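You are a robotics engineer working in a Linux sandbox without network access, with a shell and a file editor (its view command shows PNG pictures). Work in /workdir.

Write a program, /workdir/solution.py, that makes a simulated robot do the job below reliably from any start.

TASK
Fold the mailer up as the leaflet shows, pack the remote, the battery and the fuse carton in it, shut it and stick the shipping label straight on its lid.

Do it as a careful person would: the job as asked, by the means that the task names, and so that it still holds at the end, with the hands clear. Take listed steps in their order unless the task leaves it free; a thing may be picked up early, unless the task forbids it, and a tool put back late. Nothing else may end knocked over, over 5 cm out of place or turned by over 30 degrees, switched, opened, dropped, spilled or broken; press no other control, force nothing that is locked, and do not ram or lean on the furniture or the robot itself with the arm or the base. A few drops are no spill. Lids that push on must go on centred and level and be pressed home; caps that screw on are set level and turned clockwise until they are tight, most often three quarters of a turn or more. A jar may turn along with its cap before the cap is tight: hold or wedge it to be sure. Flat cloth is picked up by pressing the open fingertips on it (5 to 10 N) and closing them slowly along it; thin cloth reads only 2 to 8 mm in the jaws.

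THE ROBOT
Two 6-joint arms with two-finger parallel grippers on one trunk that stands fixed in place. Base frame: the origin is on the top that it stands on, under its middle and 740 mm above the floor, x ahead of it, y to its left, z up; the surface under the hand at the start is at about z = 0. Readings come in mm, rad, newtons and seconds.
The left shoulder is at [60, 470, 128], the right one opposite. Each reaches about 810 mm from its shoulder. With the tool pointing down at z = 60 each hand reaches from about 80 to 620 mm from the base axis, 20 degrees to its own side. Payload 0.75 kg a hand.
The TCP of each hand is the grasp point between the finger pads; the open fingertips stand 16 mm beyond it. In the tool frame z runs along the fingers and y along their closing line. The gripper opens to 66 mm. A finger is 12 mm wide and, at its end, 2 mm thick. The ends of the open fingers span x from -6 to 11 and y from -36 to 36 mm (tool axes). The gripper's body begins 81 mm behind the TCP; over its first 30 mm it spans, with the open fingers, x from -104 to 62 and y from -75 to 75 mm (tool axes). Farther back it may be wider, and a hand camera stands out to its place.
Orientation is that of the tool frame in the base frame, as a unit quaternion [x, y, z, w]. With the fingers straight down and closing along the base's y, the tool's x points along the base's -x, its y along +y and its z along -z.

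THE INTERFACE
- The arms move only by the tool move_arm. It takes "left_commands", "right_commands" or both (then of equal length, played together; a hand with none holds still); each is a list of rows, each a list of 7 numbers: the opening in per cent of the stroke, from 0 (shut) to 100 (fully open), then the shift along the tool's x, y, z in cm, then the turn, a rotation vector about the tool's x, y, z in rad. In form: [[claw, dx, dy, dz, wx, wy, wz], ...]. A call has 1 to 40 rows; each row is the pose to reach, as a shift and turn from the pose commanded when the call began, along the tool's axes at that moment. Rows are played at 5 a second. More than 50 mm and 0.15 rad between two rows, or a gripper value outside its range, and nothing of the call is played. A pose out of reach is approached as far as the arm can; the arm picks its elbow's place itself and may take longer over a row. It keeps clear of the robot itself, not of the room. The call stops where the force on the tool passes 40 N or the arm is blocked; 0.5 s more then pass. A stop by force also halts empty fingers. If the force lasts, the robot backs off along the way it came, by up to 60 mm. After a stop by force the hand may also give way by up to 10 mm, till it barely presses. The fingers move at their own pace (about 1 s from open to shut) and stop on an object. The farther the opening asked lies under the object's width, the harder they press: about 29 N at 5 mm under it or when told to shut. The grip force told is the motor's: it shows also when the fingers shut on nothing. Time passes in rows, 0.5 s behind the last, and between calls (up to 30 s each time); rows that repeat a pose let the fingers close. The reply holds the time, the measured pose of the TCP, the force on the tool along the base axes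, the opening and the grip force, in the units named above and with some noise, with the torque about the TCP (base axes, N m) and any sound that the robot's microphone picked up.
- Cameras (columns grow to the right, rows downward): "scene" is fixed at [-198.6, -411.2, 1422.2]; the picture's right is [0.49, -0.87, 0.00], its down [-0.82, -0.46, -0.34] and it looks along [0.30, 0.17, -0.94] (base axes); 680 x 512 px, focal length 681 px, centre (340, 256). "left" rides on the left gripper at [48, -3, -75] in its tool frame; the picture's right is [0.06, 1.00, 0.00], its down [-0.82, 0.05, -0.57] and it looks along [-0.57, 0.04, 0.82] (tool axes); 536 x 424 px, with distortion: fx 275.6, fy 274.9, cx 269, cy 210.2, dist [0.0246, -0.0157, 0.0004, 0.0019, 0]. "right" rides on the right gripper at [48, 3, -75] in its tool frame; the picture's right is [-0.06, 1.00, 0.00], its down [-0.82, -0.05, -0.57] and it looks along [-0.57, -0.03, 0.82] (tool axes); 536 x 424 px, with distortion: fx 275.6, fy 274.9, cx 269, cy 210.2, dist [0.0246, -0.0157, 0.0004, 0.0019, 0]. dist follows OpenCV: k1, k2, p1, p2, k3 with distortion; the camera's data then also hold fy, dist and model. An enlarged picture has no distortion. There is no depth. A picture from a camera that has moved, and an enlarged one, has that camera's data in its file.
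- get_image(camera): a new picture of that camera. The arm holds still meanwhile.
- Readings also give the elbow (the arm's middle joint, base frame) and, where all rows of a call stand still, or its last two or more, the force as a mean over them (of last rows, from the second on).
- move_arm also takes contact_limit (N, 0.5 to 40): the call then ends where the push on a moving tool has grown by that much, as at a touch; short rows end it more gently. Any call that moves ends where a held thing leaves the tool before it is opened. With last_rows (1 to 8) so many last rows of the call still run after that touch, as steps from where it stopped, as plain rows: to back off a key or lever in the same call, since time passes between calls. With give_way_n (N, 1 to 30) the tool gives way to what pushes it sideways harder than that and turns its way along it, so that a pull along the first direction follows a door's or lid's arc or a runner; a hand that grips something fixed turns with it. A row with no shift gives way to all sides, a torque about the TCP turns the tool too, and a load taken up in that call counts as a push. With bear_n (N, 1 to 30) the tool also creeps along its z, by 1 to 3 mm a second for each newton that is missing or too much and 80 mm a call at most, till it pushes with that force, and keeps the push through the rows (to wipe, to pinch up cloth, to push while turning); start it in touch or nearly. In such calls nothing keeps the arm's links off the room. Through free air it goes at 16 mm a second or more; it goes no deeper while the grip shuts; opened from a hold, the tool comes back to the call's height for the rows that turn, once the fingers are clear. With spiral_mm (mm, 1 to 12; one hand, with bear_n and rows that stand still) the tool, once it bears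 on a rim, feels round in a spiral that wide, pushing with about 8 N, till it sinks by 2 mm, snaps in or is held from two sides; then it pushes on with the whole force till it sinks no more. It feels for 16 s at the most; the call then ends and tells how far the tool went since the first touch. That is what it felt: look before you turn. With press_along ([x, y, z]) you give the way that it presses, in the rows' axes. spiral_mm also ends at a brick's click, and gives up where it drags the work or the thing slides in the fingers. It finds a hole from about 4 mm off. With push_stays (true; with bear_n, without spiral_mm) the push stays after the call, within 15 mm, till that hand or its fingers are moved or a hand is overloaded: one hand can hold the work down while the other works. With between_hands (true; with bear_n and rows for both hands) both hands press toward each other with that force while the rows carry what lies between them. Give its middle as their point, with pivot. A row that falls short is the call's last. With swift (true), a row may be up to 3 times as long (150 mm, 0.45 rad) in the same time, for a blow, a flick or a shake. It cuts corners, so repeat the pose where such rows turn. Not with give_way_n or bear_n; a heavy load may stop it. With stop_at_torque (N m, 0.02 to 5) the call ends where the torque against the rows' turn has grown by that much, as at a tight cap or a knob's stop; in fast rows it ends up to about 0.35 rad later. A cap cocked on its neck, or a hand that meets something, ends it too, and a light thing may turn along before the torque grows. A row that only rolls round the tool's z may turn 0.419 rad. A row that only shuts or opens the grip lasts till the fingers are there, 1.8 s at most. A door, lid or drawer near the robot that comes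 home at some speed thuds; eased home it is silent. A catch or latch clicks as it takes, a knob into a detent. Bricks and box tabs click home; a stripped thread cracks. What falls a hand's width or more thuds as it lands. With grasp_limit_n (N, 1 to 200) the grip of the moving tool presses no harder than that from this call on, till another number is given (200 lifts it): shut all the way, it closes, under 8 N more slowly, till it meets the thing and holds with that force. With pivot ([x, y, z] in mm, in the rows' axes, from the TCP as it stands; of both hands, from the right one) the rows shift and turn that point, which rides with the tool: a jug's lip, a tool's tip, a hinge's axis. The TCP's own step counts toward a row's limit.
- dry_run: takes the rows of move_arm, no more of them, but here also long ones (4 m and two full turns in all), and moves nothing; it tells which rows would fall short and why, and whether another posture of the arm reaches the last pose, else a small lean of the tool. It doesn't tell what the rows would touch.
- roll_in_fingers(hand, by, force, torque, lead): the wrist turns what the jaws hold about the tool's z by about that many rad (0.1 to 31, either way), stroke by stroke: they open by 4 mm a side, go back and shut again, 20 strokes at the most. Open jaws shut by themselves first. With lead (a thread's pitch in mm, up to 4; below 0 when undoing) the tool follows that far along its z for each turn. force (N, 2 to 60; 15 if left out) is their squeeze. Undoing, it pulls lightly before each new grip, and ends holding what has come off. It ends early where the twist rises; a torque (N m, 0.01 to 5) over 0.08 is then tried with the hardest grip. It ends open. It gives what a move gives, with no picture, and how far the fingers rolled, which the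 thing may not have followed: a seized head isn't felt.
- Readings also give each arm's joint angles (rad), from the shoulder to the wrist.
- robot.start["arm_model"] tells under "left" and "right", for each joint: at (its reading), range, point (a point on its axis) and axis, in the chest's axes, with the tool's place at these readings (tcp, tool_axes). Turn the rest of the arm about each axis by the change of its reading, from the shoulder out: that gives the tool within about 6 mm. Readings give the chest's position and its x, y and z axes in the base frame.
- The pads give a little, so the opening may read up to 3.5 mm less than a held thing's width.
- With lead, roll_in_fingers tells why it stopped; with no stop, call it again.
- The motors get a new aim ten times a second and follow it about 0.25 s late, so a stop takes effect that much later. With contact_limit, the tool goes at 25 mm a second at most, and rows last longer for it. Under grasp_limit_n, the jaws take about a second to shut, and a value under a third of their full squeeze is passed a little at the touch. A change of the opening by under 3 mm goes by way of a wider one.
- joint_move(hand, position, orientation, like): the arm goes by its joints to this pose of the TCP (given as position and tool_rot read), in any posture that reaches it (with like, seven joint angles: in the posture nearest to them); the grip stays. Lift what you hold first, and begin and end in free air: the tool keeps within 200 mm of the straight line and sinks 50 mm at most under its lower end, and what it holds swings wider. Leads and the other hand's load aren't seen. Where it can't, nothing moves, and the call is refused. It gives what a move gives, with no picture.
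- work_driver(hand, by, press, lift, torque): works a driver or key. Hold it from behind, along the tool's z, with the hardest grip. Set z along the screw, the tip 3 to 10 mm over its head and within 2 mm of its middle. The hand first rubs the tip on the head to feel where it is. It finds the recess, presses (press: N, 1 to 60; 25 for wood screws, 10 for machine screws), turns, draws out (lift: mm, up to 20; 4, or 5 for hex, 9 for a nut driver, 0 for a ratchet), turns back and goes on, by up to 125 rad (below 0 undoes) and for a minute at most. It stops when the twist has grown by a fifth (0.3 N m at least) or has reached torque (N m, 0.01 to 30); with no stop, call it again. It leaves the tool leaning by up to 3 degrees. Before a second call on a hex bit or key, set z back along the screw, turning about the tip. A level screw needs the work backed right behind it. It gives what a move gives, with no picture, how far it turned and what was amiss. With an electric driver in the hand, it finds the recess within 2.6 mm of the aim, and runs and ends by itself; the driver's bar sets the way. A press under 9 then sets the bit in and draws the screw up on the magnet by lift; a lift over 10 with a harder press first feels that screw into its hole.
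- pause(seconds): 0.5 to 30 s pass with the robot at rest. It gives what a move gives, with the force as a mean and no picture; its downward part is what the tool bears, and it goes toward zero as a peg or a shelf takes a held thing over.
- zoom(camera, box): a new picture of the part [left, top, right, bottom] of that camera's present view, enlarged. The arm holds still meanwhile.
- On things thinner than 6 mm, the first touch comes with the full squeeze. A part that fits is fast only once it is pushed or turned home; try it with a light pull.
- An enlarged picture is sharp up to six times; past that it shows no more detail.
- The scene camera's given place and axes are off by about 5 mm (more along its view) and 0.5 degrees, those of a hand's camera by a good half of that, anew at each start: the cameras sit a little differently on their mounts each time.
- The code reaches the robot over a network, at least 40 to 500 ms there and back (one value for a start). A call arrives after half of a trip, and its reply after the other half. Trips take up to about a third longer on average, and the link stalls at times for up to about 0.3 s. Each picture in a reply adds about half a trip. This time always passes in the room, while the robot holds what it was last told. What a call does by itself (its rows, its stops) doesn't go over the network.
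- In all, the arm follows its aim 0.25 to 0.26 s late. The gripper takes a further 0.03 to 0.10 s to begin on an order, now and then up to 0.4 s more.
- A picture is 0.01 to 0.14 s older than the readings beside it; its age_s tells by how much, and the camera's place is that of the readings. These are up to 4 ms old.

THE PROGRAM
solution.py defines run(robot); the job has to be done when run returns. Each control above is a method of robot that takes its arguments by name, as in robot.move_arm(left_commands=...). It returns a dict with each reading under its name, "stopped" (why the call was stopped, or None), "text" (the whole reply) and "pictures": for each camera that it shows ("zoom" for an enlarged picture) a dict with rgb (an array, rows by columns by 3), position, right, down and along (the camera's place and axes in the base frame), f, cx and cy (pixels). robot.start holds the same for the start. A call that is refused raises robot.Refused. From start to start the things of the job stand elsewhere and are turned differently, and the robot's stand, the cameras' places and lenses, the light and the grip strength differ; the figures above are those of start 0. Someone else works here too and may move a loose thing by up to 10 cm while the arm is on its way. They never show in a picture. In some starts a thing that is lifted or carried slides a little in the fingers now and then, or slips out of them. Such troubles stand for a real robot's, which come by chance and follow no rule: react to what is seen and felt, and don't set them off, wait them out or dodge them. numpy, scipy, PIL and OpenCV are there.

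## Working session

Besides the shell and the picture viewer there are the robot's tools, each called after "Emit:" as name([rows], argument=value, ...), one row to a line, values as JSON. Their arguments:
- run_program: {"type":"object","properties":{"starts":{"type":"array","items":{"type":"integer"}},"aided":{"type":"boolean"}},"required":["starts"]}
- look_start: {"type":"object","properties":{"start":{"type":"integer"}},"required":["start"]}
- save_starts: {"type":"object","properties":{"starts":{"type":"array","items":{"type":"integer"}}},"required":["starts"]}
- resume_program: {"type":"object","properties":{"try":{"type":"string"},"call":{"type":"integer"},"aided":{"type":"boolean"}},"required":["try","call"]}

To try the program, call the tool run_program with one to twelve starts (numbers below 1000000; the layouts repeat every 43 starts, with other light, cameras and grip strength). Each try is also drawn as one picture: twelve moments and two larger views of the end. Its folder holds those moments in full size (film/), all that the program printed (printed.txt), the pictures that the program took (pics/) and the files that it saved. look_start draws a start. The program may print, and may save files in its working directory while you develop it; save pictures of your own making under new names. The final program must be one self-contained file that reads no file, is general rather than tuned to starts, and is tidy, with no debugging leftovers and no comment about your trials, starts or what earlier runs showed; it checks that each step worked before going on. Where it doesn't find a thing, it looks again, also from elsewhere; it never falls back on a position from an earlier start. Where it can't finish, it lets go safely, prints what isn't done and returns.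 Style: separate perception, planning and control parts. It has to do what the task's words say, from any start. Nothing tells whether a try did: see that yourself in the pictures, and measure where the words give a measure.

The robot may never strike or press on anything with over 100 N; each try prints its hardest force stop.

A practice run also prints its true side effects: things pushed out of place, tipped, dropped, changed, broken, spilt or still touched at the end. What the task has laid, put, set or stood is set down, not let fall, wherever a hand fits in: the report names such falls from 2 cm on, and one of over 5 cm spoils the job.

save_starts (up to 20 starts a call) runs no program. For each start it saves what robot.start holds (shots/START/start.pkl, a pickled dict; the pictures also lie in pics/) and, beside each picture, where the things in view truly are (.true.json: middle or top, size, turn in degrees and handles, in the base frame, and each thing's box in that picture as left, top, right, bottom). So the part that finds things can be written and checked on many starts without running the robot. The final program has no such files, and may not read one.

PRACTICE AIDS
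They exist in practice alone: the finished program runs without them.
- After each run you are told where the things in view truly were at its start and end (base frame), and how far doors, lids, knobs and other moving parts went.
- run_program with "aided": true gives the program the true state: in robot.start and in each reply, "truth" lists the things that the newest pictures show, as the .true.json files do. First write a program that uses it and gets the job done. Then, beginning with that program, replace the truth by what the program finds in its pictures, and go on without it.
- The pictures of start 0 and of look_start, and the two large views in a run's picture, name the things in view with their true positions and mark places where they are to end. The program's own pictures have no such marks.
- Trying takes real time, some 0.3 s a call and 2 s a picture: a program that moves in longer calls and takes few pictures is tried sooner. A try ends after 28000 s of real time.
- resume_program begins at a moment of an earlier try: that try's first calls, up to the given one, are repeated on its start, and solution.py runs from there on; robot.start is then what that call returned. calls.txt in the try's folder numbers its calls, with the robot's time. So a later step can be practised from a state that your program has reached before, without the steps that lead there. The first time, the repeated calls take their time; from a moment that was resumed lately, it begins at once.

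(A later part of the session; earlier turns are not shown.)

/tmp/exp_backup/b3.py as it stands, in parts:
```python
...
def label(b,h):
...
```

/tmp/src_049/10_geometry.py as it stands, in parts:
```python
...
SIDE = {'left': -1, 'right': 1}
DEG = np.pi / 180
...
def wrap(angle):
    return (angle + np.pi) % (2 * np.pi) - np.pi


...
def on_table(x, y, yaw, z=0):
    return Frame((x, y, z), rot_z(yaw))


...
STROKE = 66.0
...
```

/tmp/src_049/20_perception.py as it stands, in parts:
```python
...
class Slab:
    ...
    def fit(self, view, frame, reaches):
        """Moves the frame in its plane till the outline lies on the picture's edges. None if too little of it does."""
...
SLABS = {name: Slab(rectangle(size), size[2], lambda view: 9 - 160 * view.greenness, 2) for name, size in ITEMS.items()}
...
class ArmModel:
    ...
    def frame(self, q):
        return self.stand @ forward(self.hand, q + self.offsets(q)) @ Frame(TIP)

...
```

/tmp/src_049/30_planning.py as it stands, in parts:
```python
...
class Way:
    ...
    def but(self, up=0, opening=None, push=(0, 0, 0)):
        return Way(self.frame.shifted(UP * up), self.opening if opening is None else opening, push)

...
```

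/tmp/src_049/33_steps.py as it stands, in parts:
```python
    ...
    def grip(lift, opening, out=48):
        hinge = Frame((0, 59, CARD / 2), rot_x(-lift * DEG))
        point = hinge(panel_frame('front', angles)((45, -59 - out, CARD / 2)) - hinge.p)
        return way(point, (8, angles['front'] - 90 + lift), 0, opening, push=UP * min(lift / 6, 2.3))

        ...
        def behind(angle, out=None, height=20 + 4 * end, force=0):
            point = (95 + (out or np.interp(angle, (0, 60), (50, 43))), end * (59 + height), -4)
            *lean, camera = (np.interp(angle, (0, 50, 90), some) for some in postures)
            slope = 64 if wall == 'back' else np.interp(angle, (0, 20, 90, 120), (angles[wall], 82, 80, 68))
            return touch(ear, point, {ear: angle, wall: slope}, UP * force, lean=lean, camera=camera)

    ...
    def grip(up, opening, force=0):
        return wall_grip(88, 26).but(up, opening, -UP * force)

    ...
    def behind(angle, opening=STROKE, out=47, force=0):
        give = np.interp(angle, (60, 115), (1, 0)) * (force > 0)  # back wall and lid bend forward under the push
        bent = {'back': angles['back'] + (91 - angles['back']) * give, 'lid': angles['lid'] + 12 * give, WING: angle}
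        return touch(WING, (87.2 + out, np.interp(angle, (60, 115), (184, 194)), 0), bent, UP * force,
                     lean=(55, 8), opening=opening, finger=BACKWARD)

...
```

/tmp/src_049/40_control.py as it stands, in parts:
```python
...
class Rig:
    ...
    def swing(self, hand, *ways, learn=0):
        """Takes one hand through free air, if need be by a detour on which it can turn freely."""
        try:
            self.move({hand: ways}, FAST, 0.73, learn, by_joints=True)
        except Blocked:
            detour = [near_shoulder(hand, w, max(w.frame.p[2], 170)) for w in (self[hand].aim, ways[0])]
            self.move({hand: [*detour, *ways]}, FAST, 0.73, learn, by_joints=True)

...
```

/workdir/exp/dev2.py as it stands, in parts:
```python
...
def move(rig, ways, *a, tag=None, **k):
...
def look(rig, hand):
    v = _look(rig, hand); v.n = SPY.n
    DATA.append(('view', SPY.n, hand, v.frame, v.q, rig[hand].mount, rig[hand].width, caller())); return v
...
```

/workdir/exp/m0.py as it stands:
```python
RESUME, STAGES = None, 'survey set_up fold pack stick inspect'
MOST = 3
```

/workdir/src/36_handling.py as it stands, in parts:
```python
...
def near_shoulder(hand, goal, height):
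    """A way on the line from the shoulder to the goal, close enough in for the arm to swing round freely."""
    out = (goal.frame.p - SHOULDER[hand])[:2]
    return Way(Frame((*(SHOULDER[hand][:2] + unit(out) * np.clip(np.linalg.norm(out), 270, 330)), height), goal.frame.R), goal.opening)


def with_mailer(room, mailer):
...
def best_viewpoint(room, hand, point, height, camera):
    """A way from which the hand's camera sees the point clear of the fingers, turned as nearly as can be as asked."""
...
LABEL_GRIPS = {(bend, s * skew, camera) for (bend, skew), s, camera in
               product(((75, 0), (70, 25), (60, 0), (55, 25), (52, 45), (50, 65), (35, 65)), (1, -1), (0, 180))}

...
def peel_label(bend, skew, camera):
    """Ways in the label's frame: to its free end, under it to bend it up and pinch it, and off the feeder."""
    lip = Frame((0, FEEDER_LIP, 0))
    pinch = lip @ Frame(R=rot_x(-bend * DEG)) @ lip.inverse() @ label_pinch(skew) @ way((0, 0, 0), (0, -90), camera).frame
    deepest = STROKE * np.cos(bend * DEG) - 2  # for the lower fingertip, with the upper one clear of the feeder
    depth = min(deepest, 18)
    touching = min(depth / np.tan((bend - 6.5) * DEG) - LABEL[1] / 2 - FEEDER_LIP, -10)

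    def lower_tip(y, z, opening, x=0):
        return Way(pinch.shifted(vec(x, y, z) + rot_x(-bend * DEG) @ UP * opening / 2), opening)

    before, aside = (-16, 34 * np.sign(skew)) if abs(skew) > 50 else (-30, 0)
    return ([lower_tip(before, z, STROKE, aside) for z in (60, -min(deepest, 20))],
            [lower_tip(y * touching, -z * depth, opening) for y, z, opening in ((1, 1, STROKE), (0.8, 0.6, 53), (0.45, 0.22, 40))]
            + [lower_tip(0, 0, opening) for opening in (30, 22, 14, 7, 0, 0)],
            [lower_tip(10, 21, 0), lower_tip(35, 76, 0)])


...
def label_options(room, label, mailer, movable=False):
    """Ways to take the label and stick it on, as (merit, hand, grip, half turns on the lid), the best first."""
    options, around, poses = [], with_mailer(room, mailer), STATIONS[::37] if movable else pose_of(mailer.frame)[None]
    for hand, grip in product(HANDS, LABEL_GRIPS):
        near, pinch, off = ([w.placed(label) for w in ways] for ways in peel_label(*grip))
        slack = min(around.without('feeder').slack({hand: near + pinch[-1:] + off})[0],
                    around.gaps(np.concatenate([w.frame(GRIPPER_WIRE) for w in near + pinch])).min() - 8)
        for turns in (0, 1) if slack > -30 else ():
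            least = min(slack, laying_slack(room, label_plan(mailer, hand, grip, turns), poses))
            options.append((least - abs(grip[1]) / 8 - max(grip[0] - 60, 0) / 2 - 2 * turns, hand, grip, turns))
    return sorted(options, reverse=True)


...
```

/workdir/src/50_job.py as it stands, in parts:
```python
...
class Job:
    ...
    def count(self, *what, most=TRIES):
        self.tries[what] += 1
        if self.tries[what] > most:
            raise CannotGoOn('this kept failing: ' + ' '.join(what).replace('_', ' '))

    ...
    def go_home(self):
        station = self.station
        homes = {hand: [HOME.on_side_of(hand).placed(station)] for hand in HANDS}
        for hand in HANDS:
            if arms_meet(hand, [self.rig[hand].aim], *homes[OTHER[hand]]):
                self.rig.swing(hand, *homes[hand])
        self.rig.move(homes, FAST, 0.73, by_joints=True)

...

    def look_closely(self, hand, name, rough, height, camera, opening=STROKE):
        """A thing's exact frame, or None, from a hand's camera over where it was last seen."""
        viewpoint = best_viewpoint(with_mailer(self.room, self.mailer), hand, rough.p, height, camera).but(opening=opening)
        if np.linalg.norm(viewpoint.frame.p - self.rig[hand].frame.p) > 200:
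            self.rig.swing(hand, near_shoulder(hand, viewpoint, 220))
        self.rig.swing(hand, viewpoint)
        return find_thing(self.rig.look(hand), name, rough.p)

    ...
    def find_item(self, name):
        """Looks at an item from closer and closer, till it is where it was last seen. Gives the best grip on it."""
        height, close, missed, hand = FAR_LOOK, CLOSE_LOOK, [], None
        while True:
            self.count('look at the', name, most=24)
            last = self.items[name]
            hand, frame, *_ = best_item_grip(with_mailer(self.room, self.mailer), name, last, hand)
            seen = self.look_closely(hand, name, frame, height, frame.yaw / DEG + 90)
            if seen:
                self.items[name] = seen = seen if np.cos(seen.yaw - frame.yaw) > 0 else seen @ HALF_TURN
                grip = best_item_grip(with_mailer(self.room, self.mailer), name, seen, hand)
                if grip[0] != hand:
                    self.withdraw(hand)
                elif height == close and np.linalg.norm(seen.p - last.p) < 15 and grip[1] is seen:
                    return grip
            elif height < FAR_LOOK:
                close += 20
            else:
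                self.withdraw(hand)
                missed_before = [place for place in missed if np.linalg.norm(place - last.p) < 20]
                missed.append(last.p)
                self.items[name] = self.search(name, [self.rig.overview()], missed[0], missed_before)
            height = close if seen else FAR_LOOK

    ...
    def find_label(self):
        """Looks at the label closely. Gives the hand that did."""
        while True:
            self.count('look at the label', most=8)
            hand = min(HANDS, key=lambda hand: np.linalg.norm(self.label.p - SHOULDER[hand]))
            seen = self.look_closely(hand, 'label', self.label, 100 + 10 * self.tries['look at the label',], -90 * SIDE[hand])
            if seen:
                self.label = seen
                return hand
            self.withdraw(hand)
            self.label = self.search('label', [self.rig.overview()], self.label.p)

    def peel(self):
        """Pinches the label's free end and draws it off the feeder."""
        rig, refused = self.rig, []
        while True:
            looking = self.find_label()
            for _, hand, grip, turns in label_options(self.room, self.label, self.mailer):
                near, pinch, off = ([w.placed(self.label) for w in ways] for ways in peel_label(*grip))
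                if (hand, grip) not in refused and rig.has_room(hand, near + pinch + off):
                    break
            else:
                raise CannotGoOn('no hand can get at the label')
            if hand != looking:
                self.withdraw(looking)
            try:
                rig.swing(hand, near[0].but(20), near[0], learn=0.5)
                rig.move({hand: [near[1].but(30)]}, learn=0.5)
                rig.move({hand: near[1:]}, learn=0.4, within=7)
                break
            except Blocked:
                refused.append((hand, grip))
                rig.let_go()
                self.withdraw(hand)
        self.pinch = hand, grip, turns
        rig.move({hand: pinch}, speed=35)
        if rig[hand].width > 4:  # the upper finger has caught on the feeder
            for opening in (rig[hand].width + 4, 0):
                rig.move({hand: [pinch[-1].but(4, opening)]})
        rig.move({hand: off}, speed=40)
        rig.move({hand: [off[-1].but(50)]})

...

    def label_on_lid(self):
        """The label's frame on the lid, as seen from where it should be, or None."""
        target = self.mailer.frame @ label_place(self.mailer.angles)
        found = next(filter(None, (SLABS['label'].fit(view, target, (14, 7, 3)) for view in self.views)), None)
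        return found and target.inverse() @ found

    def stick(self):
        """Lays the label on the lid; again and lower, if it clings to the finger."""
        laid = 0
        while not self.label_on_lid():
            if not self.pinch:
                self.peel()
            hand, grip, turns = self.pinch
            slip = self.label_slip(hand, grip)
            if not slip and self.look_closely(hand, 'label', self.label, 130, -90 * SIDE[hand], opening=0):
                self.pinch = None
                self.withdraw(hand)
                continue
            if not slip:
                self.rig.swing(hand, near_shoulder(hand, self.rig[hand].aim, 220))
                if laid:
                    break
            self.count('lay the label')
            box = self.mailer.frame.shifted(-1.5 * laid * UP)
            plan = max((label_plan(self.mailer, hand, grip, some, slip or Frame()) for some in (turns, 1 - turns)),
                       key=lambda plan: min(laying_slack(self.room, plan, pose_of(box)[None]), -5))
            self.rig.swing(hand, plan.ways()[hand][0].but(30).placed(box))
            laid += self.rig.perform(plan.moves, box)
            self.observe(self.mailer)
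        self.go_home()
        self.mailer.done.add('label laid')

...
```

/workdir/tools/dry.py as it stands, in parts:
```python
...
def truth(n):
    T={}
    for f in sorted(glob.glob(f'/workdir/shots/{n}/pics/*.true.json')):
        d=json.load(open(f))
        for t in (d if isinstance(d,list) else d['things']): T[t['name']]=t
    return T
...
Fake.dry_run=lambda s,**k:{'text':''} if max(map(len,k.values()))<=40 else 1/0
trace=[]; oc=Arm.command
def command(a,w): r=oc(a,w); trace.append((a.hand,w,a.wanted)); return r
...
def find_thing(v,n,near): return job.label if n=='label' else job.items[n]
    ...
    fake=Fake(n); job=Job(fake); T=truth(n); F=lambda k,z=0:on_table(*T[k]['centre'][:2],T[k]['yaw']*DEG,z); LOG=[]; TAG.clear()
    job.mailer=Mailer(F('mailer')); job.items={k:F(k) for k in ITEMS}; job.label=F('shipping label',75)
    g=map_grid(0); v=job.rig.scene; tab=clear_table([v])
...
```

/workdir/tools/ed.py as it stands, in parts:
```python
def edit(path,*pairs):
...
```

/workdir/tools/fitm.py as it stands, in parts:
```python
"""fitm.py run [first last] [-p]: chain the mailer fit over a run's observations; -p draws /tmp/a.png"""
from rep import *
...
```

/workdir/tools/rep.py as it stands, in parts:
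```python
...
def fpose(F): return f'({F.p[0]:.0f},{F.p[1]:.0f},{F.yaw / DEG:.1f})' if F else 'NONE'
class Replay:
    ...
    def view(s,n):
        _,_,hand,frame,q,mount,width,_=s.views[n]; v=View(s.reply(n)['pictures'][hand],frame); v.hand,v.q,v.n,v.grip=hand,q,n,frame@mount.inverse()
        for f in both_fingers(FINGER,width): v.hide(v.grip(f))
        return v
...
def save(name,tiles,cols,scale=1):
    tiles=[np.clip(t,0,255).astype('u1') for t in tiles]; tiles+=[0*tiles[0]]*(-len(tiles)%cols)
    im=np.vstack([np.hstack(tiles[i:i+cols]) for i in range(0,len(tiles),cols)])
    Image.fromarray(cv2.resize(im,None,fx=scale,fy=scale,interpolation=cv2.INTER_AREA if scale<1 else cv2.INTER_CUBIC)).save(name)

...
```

```bash
cd /workdir && tools/py.sh <<'E'
from ed import edit
edit('src/36_handling.py',
('''((75, 0), (70, 25), (60, 0), (55, 25), (52, 45), (50, 65), (35, 65))''','''((60, 0), (55, 25), (54, 35), (52, 45), (51, 55), (50, 65), (35, 65))'''),
('''    deepest = STROKE''','''
    def lower_tip(y, z, opening, x=0)''',''),
('''    return ([lower_tip(before, z, STROKE''','''            + [lower_tip(0, 0, opening)''','''    return ([lower_tip(before, z, 60, aside) for z in (60, -20)],
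            [lower_tip(-10, -18, 60), lower_tip(-8, -11, 50), lower_tip(-4.5, -4, 40)]
'''),
(''' - max(grip[0] - 60, 0) / 2''',''),
)
edit('src/50_job.py',
('''  # the upper finger has caught on the feeder''','''  # the free end has buckled and stands crosswise between the fingers'''),
('''width + 4, 0):
                rig.move({hand: [pinch[-1].but(4, opening)]})''','''width + 10, 0):
                rig.move({hand: [pinch[-1].but(2, opening)]})'''))
from rep import *
R=Replay('051_start286'); R2=Replay('051_start265')
save('/tmp/a.png',[R.view(75).rgb*(0.5+0.5*R.view(75).free[...,None]),R2.view(85).rgb],2)
E
sed -n '/^def search_thing/,/^class Slab/p' src/20_perception.py; grep -n 'def label_\|def blobs\|def thing_\|def find_patch' src/20_perception.py
```

```text
def search_thing(views, name, near=None, not_at=()):
    """An item's or the label's rough frame, or None. Places near the given one are preferred."""
    handicap = 1.0 * (map_discs(BASES, 115) | map_discs([MAST], 68) | map_discs([MAST, *not_at], 30))
    if near is not None:
        handicap += np.clip(np.linalg.norm((map_grid(0) - near)[..., :2], axis=-1) - 110, 0, 100) / 1000
    return search_label(views, handicap) if name == 'label' else search_item(views, name, handicap)


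def edge_normals(view, points, directions, outward, frame=None):
    """Where edge points show in the picture, and the edge's outward normal there."""
    at = view.project(points, frame)
    t = view.project(points + directions, frame) - at
    normal = np.c_[t[:, 1], -t[:, 0]] / np.maximum(np.linalg.norm(t, axis=1), 1e-9)[:, None]
    return at, normal * np.sign(((view.project(points + outward, frame) - at) * normal).sum(1))[:, None]


def peaks(strength, offsets):
    """Each row's highest value and its place, found between the samples."""
    i = np.clip(strength.argmax(1), 1, len(offsets) - 2)
    a, b, c = (strength[np.arange(len(i)), i + k] for k in (-1, 0, 1))
    fine = np.clip((c - a) / np.maximum(2 * (2 * b - a - c), 1e-6), -0.5, 0.5)
    return b, offsets[i] + fine * (offsets[1] - offsets[0])


class Slab:
```

View /tmp/a.png

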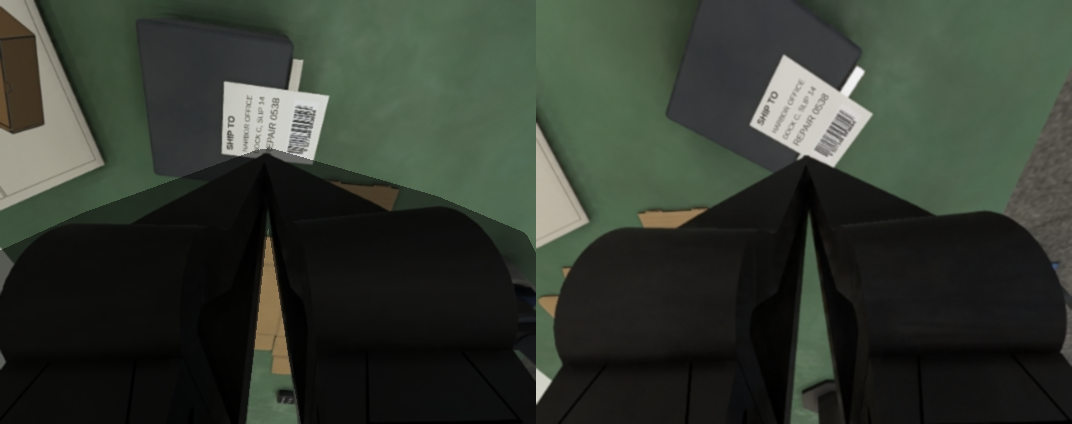

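```bash
cd /workdir && tools/py.sh <<'E'
from ed import edit
edit('src/50_job.py',
('''    def look_closely(self''','''        if np.linalg.norm(viewpoint''','''    def close_view(self, hand, point, height, camera, opening=STROKE):
        viewpoint = best_viewpoint(with_mailer(self.room, self.mailer), hand, point, height, camera).but(opening=opening)
'''),
('''        return find_thing(self.rig.look(hand), name, rough.p)''','''        return self.rig.look(hand)'''),
('''self.look_closely(hand, name, frame, height, frame.yaw / DEG + 90)''','''find_thing(self.close_view(hand, last.p, height, frame.yaw / DEG + 90), name, last.p)'''),
('''            seen = self.look_closely(hand, 'label', self.label, 100 + 10 * self.tries['look at the label',], -90 * SIDE[hand])
''','''            view = self.close_view(hand, self.label.p, 100 + 10 * self.tries['look at the label',], -90 * SIDE[hand])
            seen = find_thing(view, 'label', self.label.p)
'''),
('''    def label_on_lid(self):''','''    def label_on_feeder(self, hand):
        """Whether the label was left behind. The fingers stay shut meanwhile, in case they hold it after all."""
        view = self.close_view(hand, self.label.p, 160, -90 * SIDE[hand], opening=0)
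        self.rig.swing(hand, near_shoulder(hand, self.rig[hand].aim, 220))
        return bool(SLABS['label'].fit(view, self.label, (14, 7, 4)))

    def label_on_lid(self):'''),
('''            if not slip and self.look_closely''','''            self.count('lay the label')''','''            if not slip and laid:
                break
            if not slip and self.label_on_feeder(hand):
                self.pinch = None
                self.go_home()
                continue
'''))
from rep import *
for run,n in (('051_start286',75),('051_start265',85),('051_start235',86),('051_start290',72)):
    R=Replay(run); print(fpose(SLABS['label'].fit(R.view(n),R.G@on_table(*R.truth(0)['shipping label']['centre'][:2],R.truth(0)['shipping label']['yaw']*DEG,75),(14,7,4))))
E
sed -n '/^def peel_label/,/^def show_label/p' src/36_handling.py; cat tools/dryall.sh; sed -n '80,200p' tools/dry.py | cut -c1-170 | tail -22
```

```text
(302,-289,-101.3)
(124,-275,-123.9)
(346,-436,-90.4)
(285,-381,-90.4)
def peel_label(bend, skew, camera):
    """Ways in the label's frame: to its free end, under it to bend it up and pinch it, and off the feeder."""
    lip = Frame((0, FEEDER_LIP, 0))
    pinch = lip @ Frame(R=rot_x(-bend * DEG)) @ lip.inverse() @ label_pinch(skew) @ way((0, 0, 0), (0, -90), camera).frame

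    def lower_tip(y, z, opening, x=0):
        return Way(pinch.shifted(vec(x, y, z) + rot_x(-bend * DEG) @ UP * opening / 2), opening)

    before, aside = (-16, 34 * np.sign(skew)) if abs(skew) > 50 else (-30, 0)
    return ([lower_tip(before, z, 60, aside) for z in (60, -20)],
            [lower_tip(-10, -18, 60), lower_tip(-8, -11, 50), lower_tip(-4.5, -4, 40)]
            + [lower_tip(0, 0, opening) for opening in (30, 22, 14, 7, 0, 0)],
            [lower_tip(10, 21, 0), lower_tip(35, 76, 0)])


def show_label(hand, skew, camera):
#!/bin/bash
cd /workdir; (timeout 1500 python3 tools/dry.py $(seq 0 2 42) > /tmp/d0.txt 2>&1 & timeout 1500 python3 tools/dry.py $(seq 1 2 42) > /tmp/d1.txt 2>&1; wait)
grep -hv '^   !' /tmp/d0.txt /tmp/d1.txt | sort -n | python3 -c "
import sys,re
for l in sys.stdin:
    if not l[0].isdigit(): print(l.rstrip()); continue
    print(l.split()[0],*re.findall(r'path-\d+|NUDGE\S+|cage\S+|\w+\([lr]-\d+\)|FAIL.*',l),'tows',l.count('slide')-l.count('cage'),'park',l.count('PARK'),re.sub(r\"[' ]|ight|eft\",'',(re.findall(r'LABEL.*?\d\)(?= )',l)+[''])[0][5:]),end=' | ')
"
    f=globals()[name]
    def g(*a,**k):
        t=time.time(); r=f(*a,**k); LOG.append(fmt(r,*a)+(f'[{time.time()-t:.1f}s]' if V else '')); return r
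    globals()[name]=g
spy('best_station',lambda r,*a:f'STATION{r*(1,1,1/DEG)}'); spy('parking_place',lambda r,*a:f'PARK {a[1][:3]}{r.p[:2]}')
spy('label_options',lambda r,*a:f'LABEL {r[0][0]:.0f}{r[0][1:]}' if r else 'NOLABEL'); spy('cage',lambda r,ro,p:f'cage{r[0]}/{len(p)-1}')
spy('nudges',lambda r,ro,n,i:f'NUDGE{r[0][0]:.0f}'); spy('slide_path',lambda r,ro,m,g:f'path{ro.without(*ITEMS).gaps(carried(m.points(),r[2:])).min():.0f}')
for n in map(int,[a for a in sys.argv[1:] if a!='-v']):
    fake=Fake(n); job=Job(fake); T=truth(n); F=lambda k,z=0:on_table(*T[k]['centre'][:2],T[k]['yaw']*DEG,z); LOG=[]; TAG.clear()
    job.mailer=Mailer(F('mailer')); job.items={k:F(k) for k in ITEMS}; job.label=F('shipping label',75)
    g=map_grid(0); v=job.rig.scene; tab=clear_table([v])
    ys,xs=np.nonzero(cv2.morphologyEx(tab.astype('u1'),cv2.MORPH_OPEN,np.ones((5,5)))); clear=cv2.fillConvexPoly(np.zeros(MAP_SHAPE,'u1'),cv2.convexHull(np.c_[xs,ys].asty
    if n not in(5,37): clear|=(g[...,0]>-80)&(g[...,0]<690)&(abs(g[...,1])<560)
    if 'leaflet' in T: clear&=~map_area(F('leaflet')(rectangle(T['leaflet']['size'])))
    else:
        w=cv2.morphologyEx((v.from_above((v.brightness>105)&~v.table&~v.card,g)&((g[...,0]>440)|(g[...,0]<0))).astype('u1'),cv2.MORPH_CLOSE,np.ones((25,25)))>0; clear&=~w
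    job.fixed=job.rig.room=fixtures(clear,job.mailer,job.items,job.label); ROOM=job.room
    try:
        for stage in('set_up','fold','pack','fold','stick','fold','inspect'): getattr(job,stage)()
    except (CannotGoOn,Blocked) as e: LOG.append('FAIL '+str(e))
    print(n,' '.join(LOG).replace('.]',']').replace('. ',' '),f't={fake.t:.0f} calls={fake.n}',flush=True)
```

```bash
cd /workdir && tools/py.sh <<'E'
from ed import edit
edit('src/50_job.py',
('''        return bool(SLABS['label'].fit(view, self.label, (14, 7, 4)))''','''        found = SLABS['label'].fit(view, self.label, (14, 7, 4))
        return found and abs(wrap(found.yaw - self.label.yaw)) < 6 * DEG'''))
edit('tools/dry.py',("trace=[]; oc=","Fake.joint_move=lambda s,**k:{**s.start,'stopped':None}\ntrace=[]; oc="))
E
(timeout 500 python3 tools/dry.py 32 19 5 | cut -c1-400 &  timeout 500 python3 tools/dry.py 33 7 17 | cut -c1-400; wait) | sed 's/raise_fro.*lean_lid//' ; ./mk.sh exp/dev2.py exp/m0.py
```

```text
   ! go_home: self.rig.move(homes, FAST, 0.73, by_joints=Tr ->  r:tall -12
32 STATION[300  60 -83] path-2 cage15/15 slide PARK rem[436 339] slide (r6) LABEL 9('right', (55, -25, 0), 1) STATION[285  30 -90] path130 slide slide slide slide crease_li(l24) tuck_in(r31) press_lid(l67) LABEL
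19 STATION[300  60 -83] path47 cage14/14 slide PARK rem[310 397] slide PARK bat[552 287] slide (l33) LABEL 10('right', (54, 35, 180), 0) STATION[ 285    0 -104] path167 slide slide slide slide crease_li(r28)
   ! go_home: self.rig.move(homes, FAST, 0.73, by_joints=Tr ->  l:tall -100
5 STATION[300 -75 -97] path-46 cage28/28 slide PARK bat[ 252 -487] slide (l19) LABEL 6('left', (50, -
33 STATION[300  60 -83] path33 cage16/16 slide PARK rem[466 322] slide PARK bat[ 98 211] slide PARK fus[317 391] slide (l23) LABEL -6('right', (50, -65, 0), 1) STATION[285   0 -90] path174 slide slide slide slide crease_li(l16) tuck_in(l31) p
   ! go_home: self.rig.move(homes, FAST, 0.73, by_joints=Tr ->  r:tall -7
7 STATION[ 240  105 -104] path29 cage11/11 slide PARK bat[303 452] slide (r17) LABEL 14('right', (60, 0, 180), 0) STATION[285   0 -90] p
   ! swing: self.move({hand: ways}, FAST, 0.73, learn, by ->  r:tall -16
17 STATION[300  60 -83] path86 cage12/12 slide PARK rem[494 332] slide (l23) LABEL 7('right', (51, 55, 180), 0) STATION[300   0 -83] path188 slide slide slide slide crease_li(l31) tuck_in(l44) press_lid(r67) LABEL 6('right', (50, 65, 180), 0) l
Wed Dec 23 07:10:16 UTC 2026
```

Emit:
run_program(starts=[301,303,306,308,313,317,318,320,323,327,333,334], aided=true)

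```text
start 301: the program ran to its end; ended at 1051 s after 402 calls; force stops 1, the hardest at 40 N; side effects: none; picture: runs/052_start301/film.png
truly, at the start (base frame, mm): mailer middle [290.0, -92.0, 2.0], turned 45.0 degrees; remote middle [264.0, 201.0, 8.0], turned -106.0 degrees; mailer inside top [287.0, -89.0, 3.0], turned 45.0 degrees; battery middle [27.0, 209.0, 8.0], turned 26.0 degrees; fuse carton middle [316.0, 294.0, 8.0], turned 125.0 degrees; shipping label middle [232.0, -466.0, 75.0], turned -107.0 degrees; mailer right back ear middle [309.0, 60.0, 2.0], turned to 0.0 degrees (shut 90.0, open 0.0); mailer right lid wing middle [236.0, 121.0, 2.0], turned to 0.0 degrees (shut 90.0, open 0.0); mailer front wall middle [357.0, -158.0, 2.0], turned to 0.0 degrees (shut 90.0, open 0.0); mailer right inner wall middle [438.0, 59.0, 2.0], turned to 0.0 degrees (shut 90.0, open 0.0); mailer right wall top middle [411.0, 32.0, 2.0], turned to 0.0 degrees (shut 90.0, open 0.0); mailer left front ear middle [271.0, -243.0, 2.0], turned to -0.0 degrees (shut 90.0, open 0.0); mailer right outer wall middle [384.0, 4.0, 2.0], turned to -0.0 degrees (shut 90.0, open 0.0); mailer left outer wall middle [196.0, -187.0, 2.0], turned to -0.0 degrees (shut 90.0, open 0.0); mailer left wall top middle [169.0, -215.0, 2.0], turned to 0.0 degrees (shut 90.0, open 0.0); mailer back wall middle [223.0, -25.0, 2.0], turned to -0.0 degrees (shut 90.0, open 0.0)
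truly, at the end (base frame, mm): mailer middle [293.0, 29.0, 2.0], turned -91.0 degrees; remote middle [300.0, 80.0, 11.0], turned -91.0 degrees; mailer inside top [297.0, 29.0, 3.0], turned -91.0 degrees; battery middle [294.0, -28.0, 11.0], turned -91.0 degrees; fuse carton middle [295.0, 24.0, 11.0], turned 89.0 degrees; shipping label middle [302.0, 13.0, 72.0], turned 88.0 degrees; mailer left wall top middle [294.0, 124.0, 72.0], turned to 93.9 degrees (shut 90.0, open 0.0); mailer right wall top middle [292.0, -66.0, 72.0], turned to 93.7 degrees (shut 90.0, open 0.0); mailer left outer wall middle [294.0, 128.0, 37.0], turned to 89.6 degrees (shut 90.0, open 0.0); mailer left lid wing middle [302.0, 114.0, 44.0], turned to 94.3 degrees (shut 90.0, open 0.0); mailer left back ear middle [329.0, 124.0, 38.0], turned to 89.5 degrees (shut 90.0, open 0.0); mailer right lid wing middle [300.0, -58.0, 43.0], turned to 89.2 degrees (shut 90.0, open 0.0); mailer right outer wall middle [292.0, -69.0, 37.0], turned to 89.6 degrees (shut 90.0, open 0.0); mailer right back ear middle [327.0, -66.0, 38.0], turned to 89.5 degrees (shut 90.0, open 0.0); mailer left inner wall middle [294.0, 121.0, 37.0], turned to 85.5 degrees (shut 90.0, open 0.0); mailer right inner wall middle [292.0, -62.0, 37.0], turned to 85.7 degrees (shut 90.0, open 0.0)
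truly, parts that move: mailer right back ear turns from 90 (shut) to 0 (open) degrees: 0 at the start, -11.1 to 140.2 on the way, 89.5 at the end; mailer right lid wing turns from 90 (shut) to 0 (open) degrees: 0 at the start, 0 to 161.6 on the way, 89.2 at the end; mailer front wall turns from 90 (shut) to 0 (open) degrees: 0 at the start, 0 to 144.6 on the way, 88.3 at the end; mailer right inner wall turns from 90 (shut) to 0 (open) degrees: 0 at the start, 0 to 100.5 on the way, 85.7 at the end; mailer right wall top turns from 90 (shut) to 0 (open) degrees: 0 at the start, -0.3 to 97.9 on the way, 93.7 at the end; mailer left front ear turns from 90 (shut) to 0 (open) degrees: -0 at the start, -22.1 to 147.7 on the way, 89.5 at the end; mailer right outer wall turns from 90 (shut) to 0 (open) degrees: -0 at the start, -0.1 to 90.4 on the way, 89.6 at the end; mailer left outer wall turns from 90 (shut) to 0 (open) degrees: -0 at the start, -0 to 90.4 on the way, 89.6 at the end

start 303: the program ran to its end; ended at 238 s after 73 calls; force stops 0; side effects: none; picture: runs/052_start303/film.png
truly, at the start (base frame, mm): mailer middle [287.0, -5.0, 2.0], turned 161.0 degrees; remote middle [152.0, 259.0, 8.0], turned 167.0 degrees; mailer inside top [285.0, -8.0, 3.0], turned 161.0 degrees; battery middle [331.0, 201.0, 8.0], turned 122.0 degrees; fuse carton middle [355.0, 378.0, 8.0], turned -112.0 degrees; shipping label middle [232.0, -490.0, 75.0], turned -55.0 degrees; mailer left outer wall middle [413.0, -49.0, 2.0], turned to -0.0 degrees (shut 90.0, open 0.0); mailer left back ear middle [371.0, -132.0, 2.0], turned to 0.0 degrees (shut 90.0, open 0.0); mailer back wall middle [256.0, -94.0, 2.0], turned to -0.0 degrees (shut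 90.0, open 0.0); mailer left wall top middle [450.0, -61.0, 2.0], turned to 0.0 degrees (shut 90.0, open 0.0); mailer left front ear middle [432.0, 43.0, 2.0], turned to -0.0 degrees (shut 90.0, open 0.0); mailer left inner wall middle [486.0, -74.0, 2.0], turned to 0.0 degrees (shut 90.0, open 0.0); mailer front wall middle [318.0, 84.0, 2.0], turned to 0.0 degrees (shut 90.0, open 0.0); mailer left lid wing middle [332.0, -219.0, 2.0], turned to 0.0 degrees (shut 90.0, open 0.0); mailer lid middle [225.0, -182.0, 2.0], turned to -0.0 degrees (shut 90.0, open 0.0); mailer right back ear middle [141.0, -53.0, 2.0], turned to 0.0 degrees (shut 90.0, open 0.0)
truly, at the end (base frame, mm): mailer middle [304.0, 60.0, 2.0], turned -82.0 degrees; remote middle [71.0, 280.0, 8.0], turned 138.0 degrees; mailer inside top [308.0, 60.0, 3.0], turned -82.0 degrees; battery middle [250.0, 401.0, 8.0], turned 92.0 degrees; fuse carton middle [355.0, 378.0, 8.0], turned -112.0 degrees; shipping label middle [232.0, -490.0, 75.0], turned -55.0 degrees; mailer right inner wall middle [334.0, -149.0, 2.0], turned to 0.0 degrees (shut 90.0, open 0.0); mailer left inner wall middle [274.0, 269.0, 2.0], turned to 0.0 degrees (shut 90.0, open 0.0); mailer right wall top middle [328.0, -111.0, 2.0], turned to 0.1 degrees (shut 90.0, open 0.0); mailer left wall top middle [280.0, 231.0, 2.0], turned to 0.0 degrees (shut 90.0, open 0.0); mailer right outer wall middle [323.0, -73.0, 2.0], turned to -0.0 degrees (shut 90.0, open 0.0); mailer left outer wall middle [285.0, 192.0, 2.0], turned to 0.0 degrees (shut 90.0, open 0.0); mailer right back ear middle [413.0, -47.0, 2.0], turned to 0.0 degrees (shut 90.0, open 0.0); mailer left back ear middle [379.0, 193.0, 2.0], turned to 0.1 degrees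 (shut 90.0, open 0.0); mailer right front ear middle [229.0, -74.0, 2.0], turned to 0.1 degrees (shut 90.0, open 0.0); mailer left front ear middle [195.0, 167.0, 2.0], turned to 0.1 degrees (shut 90.0, open 0.0)
truly, parts that move: mailer left outer wall turns from 90 (shut) to 0 (open) degrees: -0 at the start, -0 to -0 on the way, 0 at the end; mailer left back ear turns from 90 (shut) to 0 (open) degrees: 0 at the start, 0 to 0.1 on the way, 0.1 at the end; mailer back wall turns from 90 (shut) to 0 (open) degrees: -0 at the start, -0 to -0 on the way, 0 at the end; mailer left wall top turns from 90 (shut) to 0 (open) degrees: 0 at the start, 0 to 0 on the way, 0 at the end; mailer left front ear turns from 90 (shut) to 0 (open) degrees: -0 at the start, -0 to 0.1 on the way, 0.1 at the end; mailer left inner wall turns from 90 (shut) to 0 (open) degrees: 0 at the start, 0 to 0 on the way, 0 at the end; mailer front wall turns from 90 (shut) to 0 (open) degrees: 0 at the start, 0 to 0.1 on the way, -0 at the end; mailer left lid wing turns from 90 (shut) to 0 (open) degrees: 0 at the start, 0 to 0.1 on the way, 0.1 at the end
Stopped: the mailer is not to be made out. Not done: placing the mailer, folding the mailer, packing the items, shutting the lid, sticking the label on, pressing the label down, checking the parcel.

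start 306: the program ran to its end; ended at 948 s after 407 calls; force stops 0; side effects: none; picture: runs/052_start306/film.png
truly, at the start (base frame, mm): mailer middle [178.0, -126.0, 2.0], turned 152.0 degrees; remote middle [367.0, -450.0, 8.0], turned 20.0 degrees; mailer inside top [176.0, -130.0, 3.0], turned 152.0 degrees; battery middle [233.0, -427.0, 8.0], turned -34.0 degrees; fuse carton middle [634.0, -272.0, 8.0], turned 61.0 degrees; shipping label middle [38.0, 272.0, 75.0], turned 166.0 degrees; mailer left lid wing middle [189.0, -345.0, 2.0], turned to 0.0 degrees (shut 90.0, open 0.0); mailer left back ear middle [241.0, -266.0, 2.0], turned to 0.0 degrees (shut 90.0, open 0.0); mailer left inner wall middle [364.0, -226.0, 2.0], turned to 0.0 degrees (shut 90.0, open 0.0); mailer left wall top middle [330.0, -208.0, 2.0], turned to 0.0 degrees (shut 90.0, open 0.0); mailer left outer wall middle [296.0, -190.0, 2.0], turned to -0.0 degrees (shut 90.0, open 0.0); mailer lid middle [89.0, -291.0, 2.0], turned to -0.0 degrees (shut 90.0, open 0.0); mailer tuck flap middle [47.0, -370.0, 2.0], turned to -0.0 degrees (shut 90.0, open 0.0); mailer back wall middle [133.0, -210.0, 2.0], turned to -0.0 degrees (shut 90.0, open 0.0)
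truly, at the end (base frame, mm): mailer middle [277.0, -41.0, 2.0], turned -97.0 degrees; remote middle [290.0, 11.0, 11.0], turned 83.0 degrees; mailer inside top [281.0, -41.0, 3.0], turned -97.0 degrees; battery middle [271.0, -96.0, 11.0], turned 84.0 degrees; fuse carton middle [280.0, -44.0, 11.0], turned 84.0 degrees; shipping label middle [284.0, -56.0, 72.0], turned -98.0 degrees; mailer left wall top middle [288.0, 54.0, 73.0], turned to 87.6 degrees (shut 90.0, open 0.0); mailer right wall top middle [265.0, -135.0, 72.0], turned to 91.0 degrees (shut 90.0, open 0.0); mailer left outer wall middle [288.0, 57.0, 37.0], turned to 89.6 degrees (shut 90.0, open 0.0); mailer right outer wall middle [265.0, -139.0, 37.0], turned to 89.6 degrees (shut 90.0, open 0.0); mailer right lid wing middle [276.0, -129.0, 43.0], turned to 89.4 degrees (shut 90.0, open 0.0); mailer left back ear middle [323.0, 50.0, 38.0], turned to 89.5 degrees (shut 90.0, open 0.0); mailer left lid wing middle [296.0, 42.0, 44.0], turned to 95.0 degrees (shut 90.0, open 0.0); mailer right back ear middle [301.0, -139.0, 38.0], turned to 89.5 degrees (shut 90.0, open 0.0); mailer left inner wall middle [287.0, 50.0, 38.0], turned to 91.8 degrees (shut 90.0, open 0.0); mailer right inner wall middle [266.0, -132.0, 37.0], turned to 88.4 degrees (shut 90.0, open 0.0)
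truly, parts that move: mailer left lid wing turns from 90 (shut) to 0 (open) degrees: 0 at the start, 0 to 171.5 on the way, 95 at the end; mailer left back ear turns from 90 (shut) to 0 (open) degrees: 0 at the start, -10.9 to 135.8 on the way, 89.5 at the end; mailer left inner wall turns from 90 (shut) to 0 (open) degrees: 0 at the start, 0 to 109.3 on the way, 91.8 at the end; mailer left wall top turns from 90 (shut) to 0 (open) degrees: 0 at the start, -0.3 to 95 on the way, 87.6 at the end; mailer left outer wall turns from 90 (shut) to 0 (open) degrees: -0 at the start, -1.3 to 90.4 on the way, 89.6 at the end; mailer lid turns from 90 (shut) to 0 (open) degrees: -0 at the start, -19.2 to 98 on the way, 98 at the end; mailer tuck flap turns from 90 (shut) to 0 (open) degrees: -0 at the start, -34.8 to 105.4 on the way, 80.9 at the end; mailer back wall turns from 90 (shut) to 0 (open) degrees: -0 at the start, -0 to 91.1 on the way, 84.3 at the end

start 308: the program ran to its end; ended at 1052 s after 452 calls; force stops 0; side effects: none; picture: runs/052_start308/film.png
truly, at the start (base frame, mm): mailer middle [240.0, 69.0, 2.0], turned -101.0 degrees; remote middle [493.0, 274.0, 8.0], turned -126.0 degrees; mailer inside top [244.0, 68.0, 3.0], turned -101.0 degrees; battery middle [283.0, 412.0, 8.0], turned 12.0 degrees; fuse carton middle [461.0, 392.0, 8.0], turned -159.0 degrees; shipping label middle [122.0, -270.0, 75.0], turned -123.0 degrees; mailer right back ear middle [309.0, -67.0, 2.0], turned to 0.0 degrees (shut 90.0, open 0.0); mailer back wall middle [333.0, 52.0, 2.0], turned to -0.0 degrees (shut 90.0, open 0.0); mailer right outer wall middle [215.0, -63.0, 2.0], turned to -0.0 degrees (shut 90.0, open 0.0);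 mailer right wall top middle [208.0, -101.0, 2.0], turned to 0.0 degrees (shut 90.0, open 0.0); mailer right lid wing middle [403.0, -77.0, 2.0], turned to 0.0 degrees (shut 90.0, open 0.0); mailer lid middle [424.0, 34.0, 2.0], turned to -0.0 degrees (shut 90.0, open 0.0); mailer right inner wall middle [201.0, -138.0, 2.0], turned to 0.0 degrees (shut 90.0, open 0.0); mailer right front ear middle [126.0, -33.0, 2.0], turned to -0.0 degrees (shut 90.0, open 0.0); mailer front wall middle [147.0, 87.0, 2.0], turned to 0.0 degrees (shut 90.0, open 0.0); mailer left back ear middle [354.0, 171.0, 2.0], turned to 0.0 degrees (shut 90.0, open 0.0)
truly, at the end (base frame, mm): mailer middle [264.0, 48.0, 2.0], turned -90.0 degrees; remote middle [272.0, 105.0, 11.0], turned -91.0 degrees; mailer inside top [268.0, 48.0, 3.0], turned -90.0 degrees; battery middle [268.0, -6.0, 11.0], turned 90.0 degrees; fuse carton middle [268.0, 48.0, 11.0], turned -90.0 degrees; shipping label middle [269.0, 32.0, 72.0], turned -91.0 degrees; mailer right wall top middle [263.0, -47.0, 72.0], turned to 94.7 degrees (shut 90.0, open 0.0); mailer left wall top middle [265.0, 144.0, 73.0], turned to 90.0 degrees (shut 90.0, open 0.0); mailer right lid wing middle [272.0, -39.0, 44.0], turned to 89.2 degrees (shut 90.0, open 0.0); mailer right outer wall middle [263.0, -50.0, 37.0], turned to 89.6 degrees (shut 90.0, open 0.0); mailer right back ear middle [298.0, -47.0, 38.0], turned to 89.5 degrees (shut 90.0, open 0.0); mailer left outer wall middle [265.0, 147.0, 37.0], turned to 89.6 degrees (shut 90.0, open 0.0); mailer right inner wall middle [263.0, -43.0, 37.0], turned to 84.7 degrees (shut 90.0, open 0.0); mailer left lid wing middle [273.0, 134.0, 44.0], turned to 93.7 degrees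 (shut 90.0, open 0.0); mailer left back ear middle [300.0, 143.0, 38.0], turned to 89.5 degrees (shut 90.0, open 0.0); mailer right front ear middle [229.0, -47.0, 37.0], turned to 89.5 degrees (shut 90.0, open 0.0)
truly, parts that move: mailer right back ear turns from 90 (shut) to 0 (open) degrees: 0 at the start, -6.8 to 137 on the way, 89.5 at the end; mailer back wall turns from 90 (shut) to 0 (open) degrees: -0 at the start, -0 to 91.1 on the way, 85.6 at the end; mailer right outer wall turns from 90 (shut) to 0 (open) degrees: -0 at the start, -0.1 to 90.4 on the way, 89.6 at the end; mailer right wall top turns from 90 (shut) to 0 (open) degrees: 0 at the start, -0.4 to 97.5 on the way, 94.7 at the end; mailer right lid wing turns from 90 (shut) to 0 (open) degrees: 0 at the start, 0 to 161.4 on the way, 89.2 at the end; mailer lid turns from 90 (shut) to 0 (open) degrees: -0 at the start, -20.2 to 97.1 on the way, 96.9 at the end; mailer right inner wall turns from 90 (shut) to 0 (open) degrees: 0 at the start, 0 to 98.4 on the way, 84.7 at the end; mailer right front ear turns from 90 (shut) to 0 (open) degrees: -0 at the start, -17.8 to 150.1 on the way, 89.5 at the end

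start 313: the program ran to its end; ended at 990 s after 375 calls; force stops 0; side effects: none; picture: runs/052_start313/film.png
truly, at the start (base frame, mm): mailer middle [225.0, 36.0, 2.0], turned -54.0 degrees; remote middle [504.0, 255.0, 8.0], turned -145.0 degrees; mailer inside top [228.0, 38.0, 3.0], turned -54.0 degrees; battery middle [186.0, 347.0, 8.0], turned 151.0 degrees; fuse carton middle [335.0, 422.0, 8.0], turned 38.0 degrees; shipping label middle [183.0, -327.0, 75.0], turned -88.0 degrees; mailer right back ear middle [372.0, -7.0, 2.0], turned to 0.0 degrees (shut 90.0, open 0.0); mailer back wall middle [301.0, 92.0, 2.0], turned to -0.0 degrees (shut 90.0, open 0.0); mailer right outer wall middle [304.0, -72.0, 2.0], turned to -0.0 degrees (shut 90.0, open 0.0); mailer right wall top middle [327.0, -104.0, 2.0], turned to 0.0 degrees (shut 90.0, open 0.0); mailer right front ear middle [221.0, -117.0, 2.0], turned to -0.0 degrees (shut 90.0, open 0.0); mailer front wall middle [149.0, -20.0, 2.0], turned to 0.0 degrees (shut 90.0, open 0.0); mailer right inner wall middle [350.0, -135.0, 2.0], turned to 0.0 degrees (shut 90.0, open 0.0); mailer right lid wing middle [443.0, 55.0, 2.0], turned to 0.0 degrees (shut 90.0, open 0.0); mailer lid middle [376.0, 146.0, 2.0], turned to -0.0 degrees (shut 90.0, open 0.0); mailer left back ear middle [228.0, 189.0, 2.0], turned to 0.0 degrees (shut 90.0, open 0.0)
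truly, at the end (base frame, mm): mailer middle [288.0, 31.0, 2.0], turned -89.0 degrees; remote middle [294.0, 85.0, 11.0], turned -90.0 degrees; mailer inside top [292.0, 31.0, 3.0], turned -89.0 degrees; battery middle [289.0, -23.0, 11.0], turned 92.0 degrees; fuse carton middle [287.0, 29.0, 11.0], turned -90.0 degrees; shipping label middle [295.0, 18.0, 72.0], turned 91.0 degrees; mailer left wall top middle [287.0, 126.0, 72.0], turned to 94.7 degrees (shut 90.0, open 0.0); mailer right wall top middle [289.0, -65.0, 72.0], turned to 94.6 degrees (shut 90.0, open 0.0); mailer left outer wall middle [287.0, 129.0, 37.0], turned to 89.6 degrees (shut 90.0, open 0.0); mailer left lid wing middle [295.0, 117.0, 44.0], turned to 92.8 degrees (shut 90.0, open 0.0); mailer left back ear middle [322.0, 126.0, 38.0], turned to 89.5 degrees (shut 90.0, open 0.0); mailer right outer wall middle [289.0, -68.0, 37.0], turned to 89.6 degrees (shut 90.0, open 0.0); mailer right lid wing middle [298.0, -57.0, 43.0], turned to 89.2 degrees (shut 90.0, open 0.0); mailer left inner wall middle [287.0, 122.0, 37.0], turned to 84.7 degrees (shut 90.0, open 0.0); mailer right back ear middle [325.0, -64.0, 38.0], turned to 89.5 degrees (shut 90.0, open 0.0); mailer left front ear middle [251.0, 125.0, 38.0], turned to 89.5 degrees (shut 90.0, open 0.0)
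truly, parts that move: mailer right back ear turns from 90 (shut) to 0 (open) degrees: 0 at the start, -11.1 to 137.7 on the way, 89.5 at the end; mailer back wall turns from 90 (shut) to 0 (open) degrees: -0 at the start, -0 to 91.1 on the way, 85.2 at the end; mailer right outer wall turns from 90 (shut) to 0 (open) degrees: -0 at the start, -1.4 to 90.4 on the way, 89.6 at the end; mailer right wall top turns from 90 (shut) to 0 (open) degrees: 0 at the start, -0.3 to 97.7 on the way, 94.6 at the end; mailer right front ear turns from 90 (shut) to 0 (open) degrees: -0 at the start, -16.2 to 148.3 on the way, 89.5 at the end; mailer front wall turns from 90 (shut) to 0 (open) degrees: 0 at the start, 0 to 142.4 on the way, 85.8 at the end; mailer right inner wall turns from 90 (shut) to 0 (open) degrees: 0 at the start, 0 to 96.7 on the way, 84.8 at the end; mailer right lid wing turns from 90 (shut) to 0 (open) degrees: 0 at the start, 0 to 160.2 on the way, 89.2 at the end

start 317: the program ran to its end; ended at 1034 s after 407 calls; force stops 0; side effects: none; picture: runs/052_start317/film.png
truly, at the start (base frame, mm): mailer middle [242.0, 31.0, 2.0], turned -77.0 degrees; remote middle [405.0, 337.0, 8.0], turned -149.0 degrees; battery middle [31.0, 232.0, 8.0], turned 157.0 degrees; fuse carton middle [196.0, 431.0, 8.0], turned -135.0 degrees; shipping label middle [162.0, -340.0, 75.0], turned -78.0 degrees; leaflet middle [555.0, -330.0, 133.0], turned -78.0 degrees; label feeder middle [204.0, -331.0, 38.0], turned -78.0 degrees; mailer left lid wing middle [398.0, 186.0, 2.0], turned to 0.0 degrees (shut 90.0, open 0.0); mailer left inner wall middle [193.0, 237.0, 2.0], turned to 0.0 degrees (shut 90.0, open 0.0); mailer left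 back ear middle [305.0, 171.0, 2.0], turned to 0.0 degrees (shut 90.0, open 0.0); mailer left wall top middle [202.0, 200.0, 2.0], turned to 0.0 degrees (shut 90.0, open 0.0); mailer right inner wall middle [292.0, -174.0, 2.0], turned to 0.0 degrees (shut 90.0, open 0.0); mailer left outer wall middle [211.0, 162.0, 2.0], turned to -0.0 degrees (shut 90.0, open 0.0); mailer lid middle [425.0, 75.0, 2.0], turned to -0.0 degrees (shut 90.0, open 0.0)
truly, at the end (base frame, mm): mailer middle [241.0, 93.0, 2.0], turned -91.0 degrees; remote middle [248.0, 139.0, 11.0], turned 89.0 degrees; mailer inside top [245.0, 93.0, 3.0], turned -91.0 degrees; battery middle [243.0, 33.0, 11.0], turned 91.0 degrees; fuse carton middle [241.0, 83.0, 11.0], turned 88.0 degrees; shipping label middle [250.0, 76.0, 72.0], turned 89.0 degrees; mailer left wall top middle [243.0, 188.0, 73.0], turned to 80.6 degrees (shut 90.0, open 0.0); mailer right wall top middle [238.0, -2.0, 73.0], turned to 83.6 degrees (shut 90.0, open 0.0); mailer left outer wall middle [243.0, 191.0, 37.0], turned to 89.7 degrees (shut 90.0, open 0.0); mailer left lid wing middle [253.0, 180.0, 43.0], turned to 89.7 degrees (shut 90.0, open 0.0); mailer left back ear middle [279.0, 187.0, 38.0], turned to 89.5 degrees (shut 90.0, open 0.0); mailer right outer wall middle [238.0, -6.0, 37.0], turned to 89.6 degrees (shut 90.0, open 0.0); mailer left inner wall middle [243.0, 184.0, 39.0], turned to 98.8 degrees (shut 90.0, open 0.0); mailer right back ear middle [275.0, -3.0, 38.0], turned to 89.6 degrees (shut 90.0, open 0.0); mailer right lid wing middle [249.0, 7.0, 43.0], turned to 93.7 degrees (shut 90.0, open 0.0); mailer right inner wall middle [239.0, 2.0, 38.0], turned to 95.8 degrees (shut 90.0,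 open 0.0)
truly, parts that move: mailer left lid wing turns from 90 (shut) to 0 (open) degrees: 0 at the start, 0 to 159.3 on the way, 89.7 at the end; mailer left inner wall turns from 90 (shut) to 0 (open) degrees: 0 at the start, 0 to 105.5 on the way, 98.8 at the end; mailer left back ear turns from 90 (shut) to 0 (open) degrees: 0 at the start, -1 to 139.4 on the way, 89.5 at the end; mailer left wall top turns from 90 (shut) to 0 (open) degrees: 0 at the start, 0 to 87.6 on the way, 80.6 at the end; mailer right inner wall turns from 90 (shut) to 0 (open) degrees: 0 at the start, 0 to 109.5 on the way, 95.8 at the end; mailer left outer wall turns from 90 (shut) to 0 (open) degrees: -0 at the start, -0 to 90.4 on the way, 89.7 at the end; mailer lid turns from 90 (shut) to 0 (open) degrees: -0 at the start, -20.2 to 98.9 on the way, 98.9 at the end; mailer left front ear turns from 90 (shut) to 0 (open) degrees: -0 at the start, -19.8 to 149.7 on the way, 89.5 at the end

start 318: the program ran to its end; ended at 1001 s after 383 calls; force stops 0; side effects: none; picture: runs/052_start318/film.png
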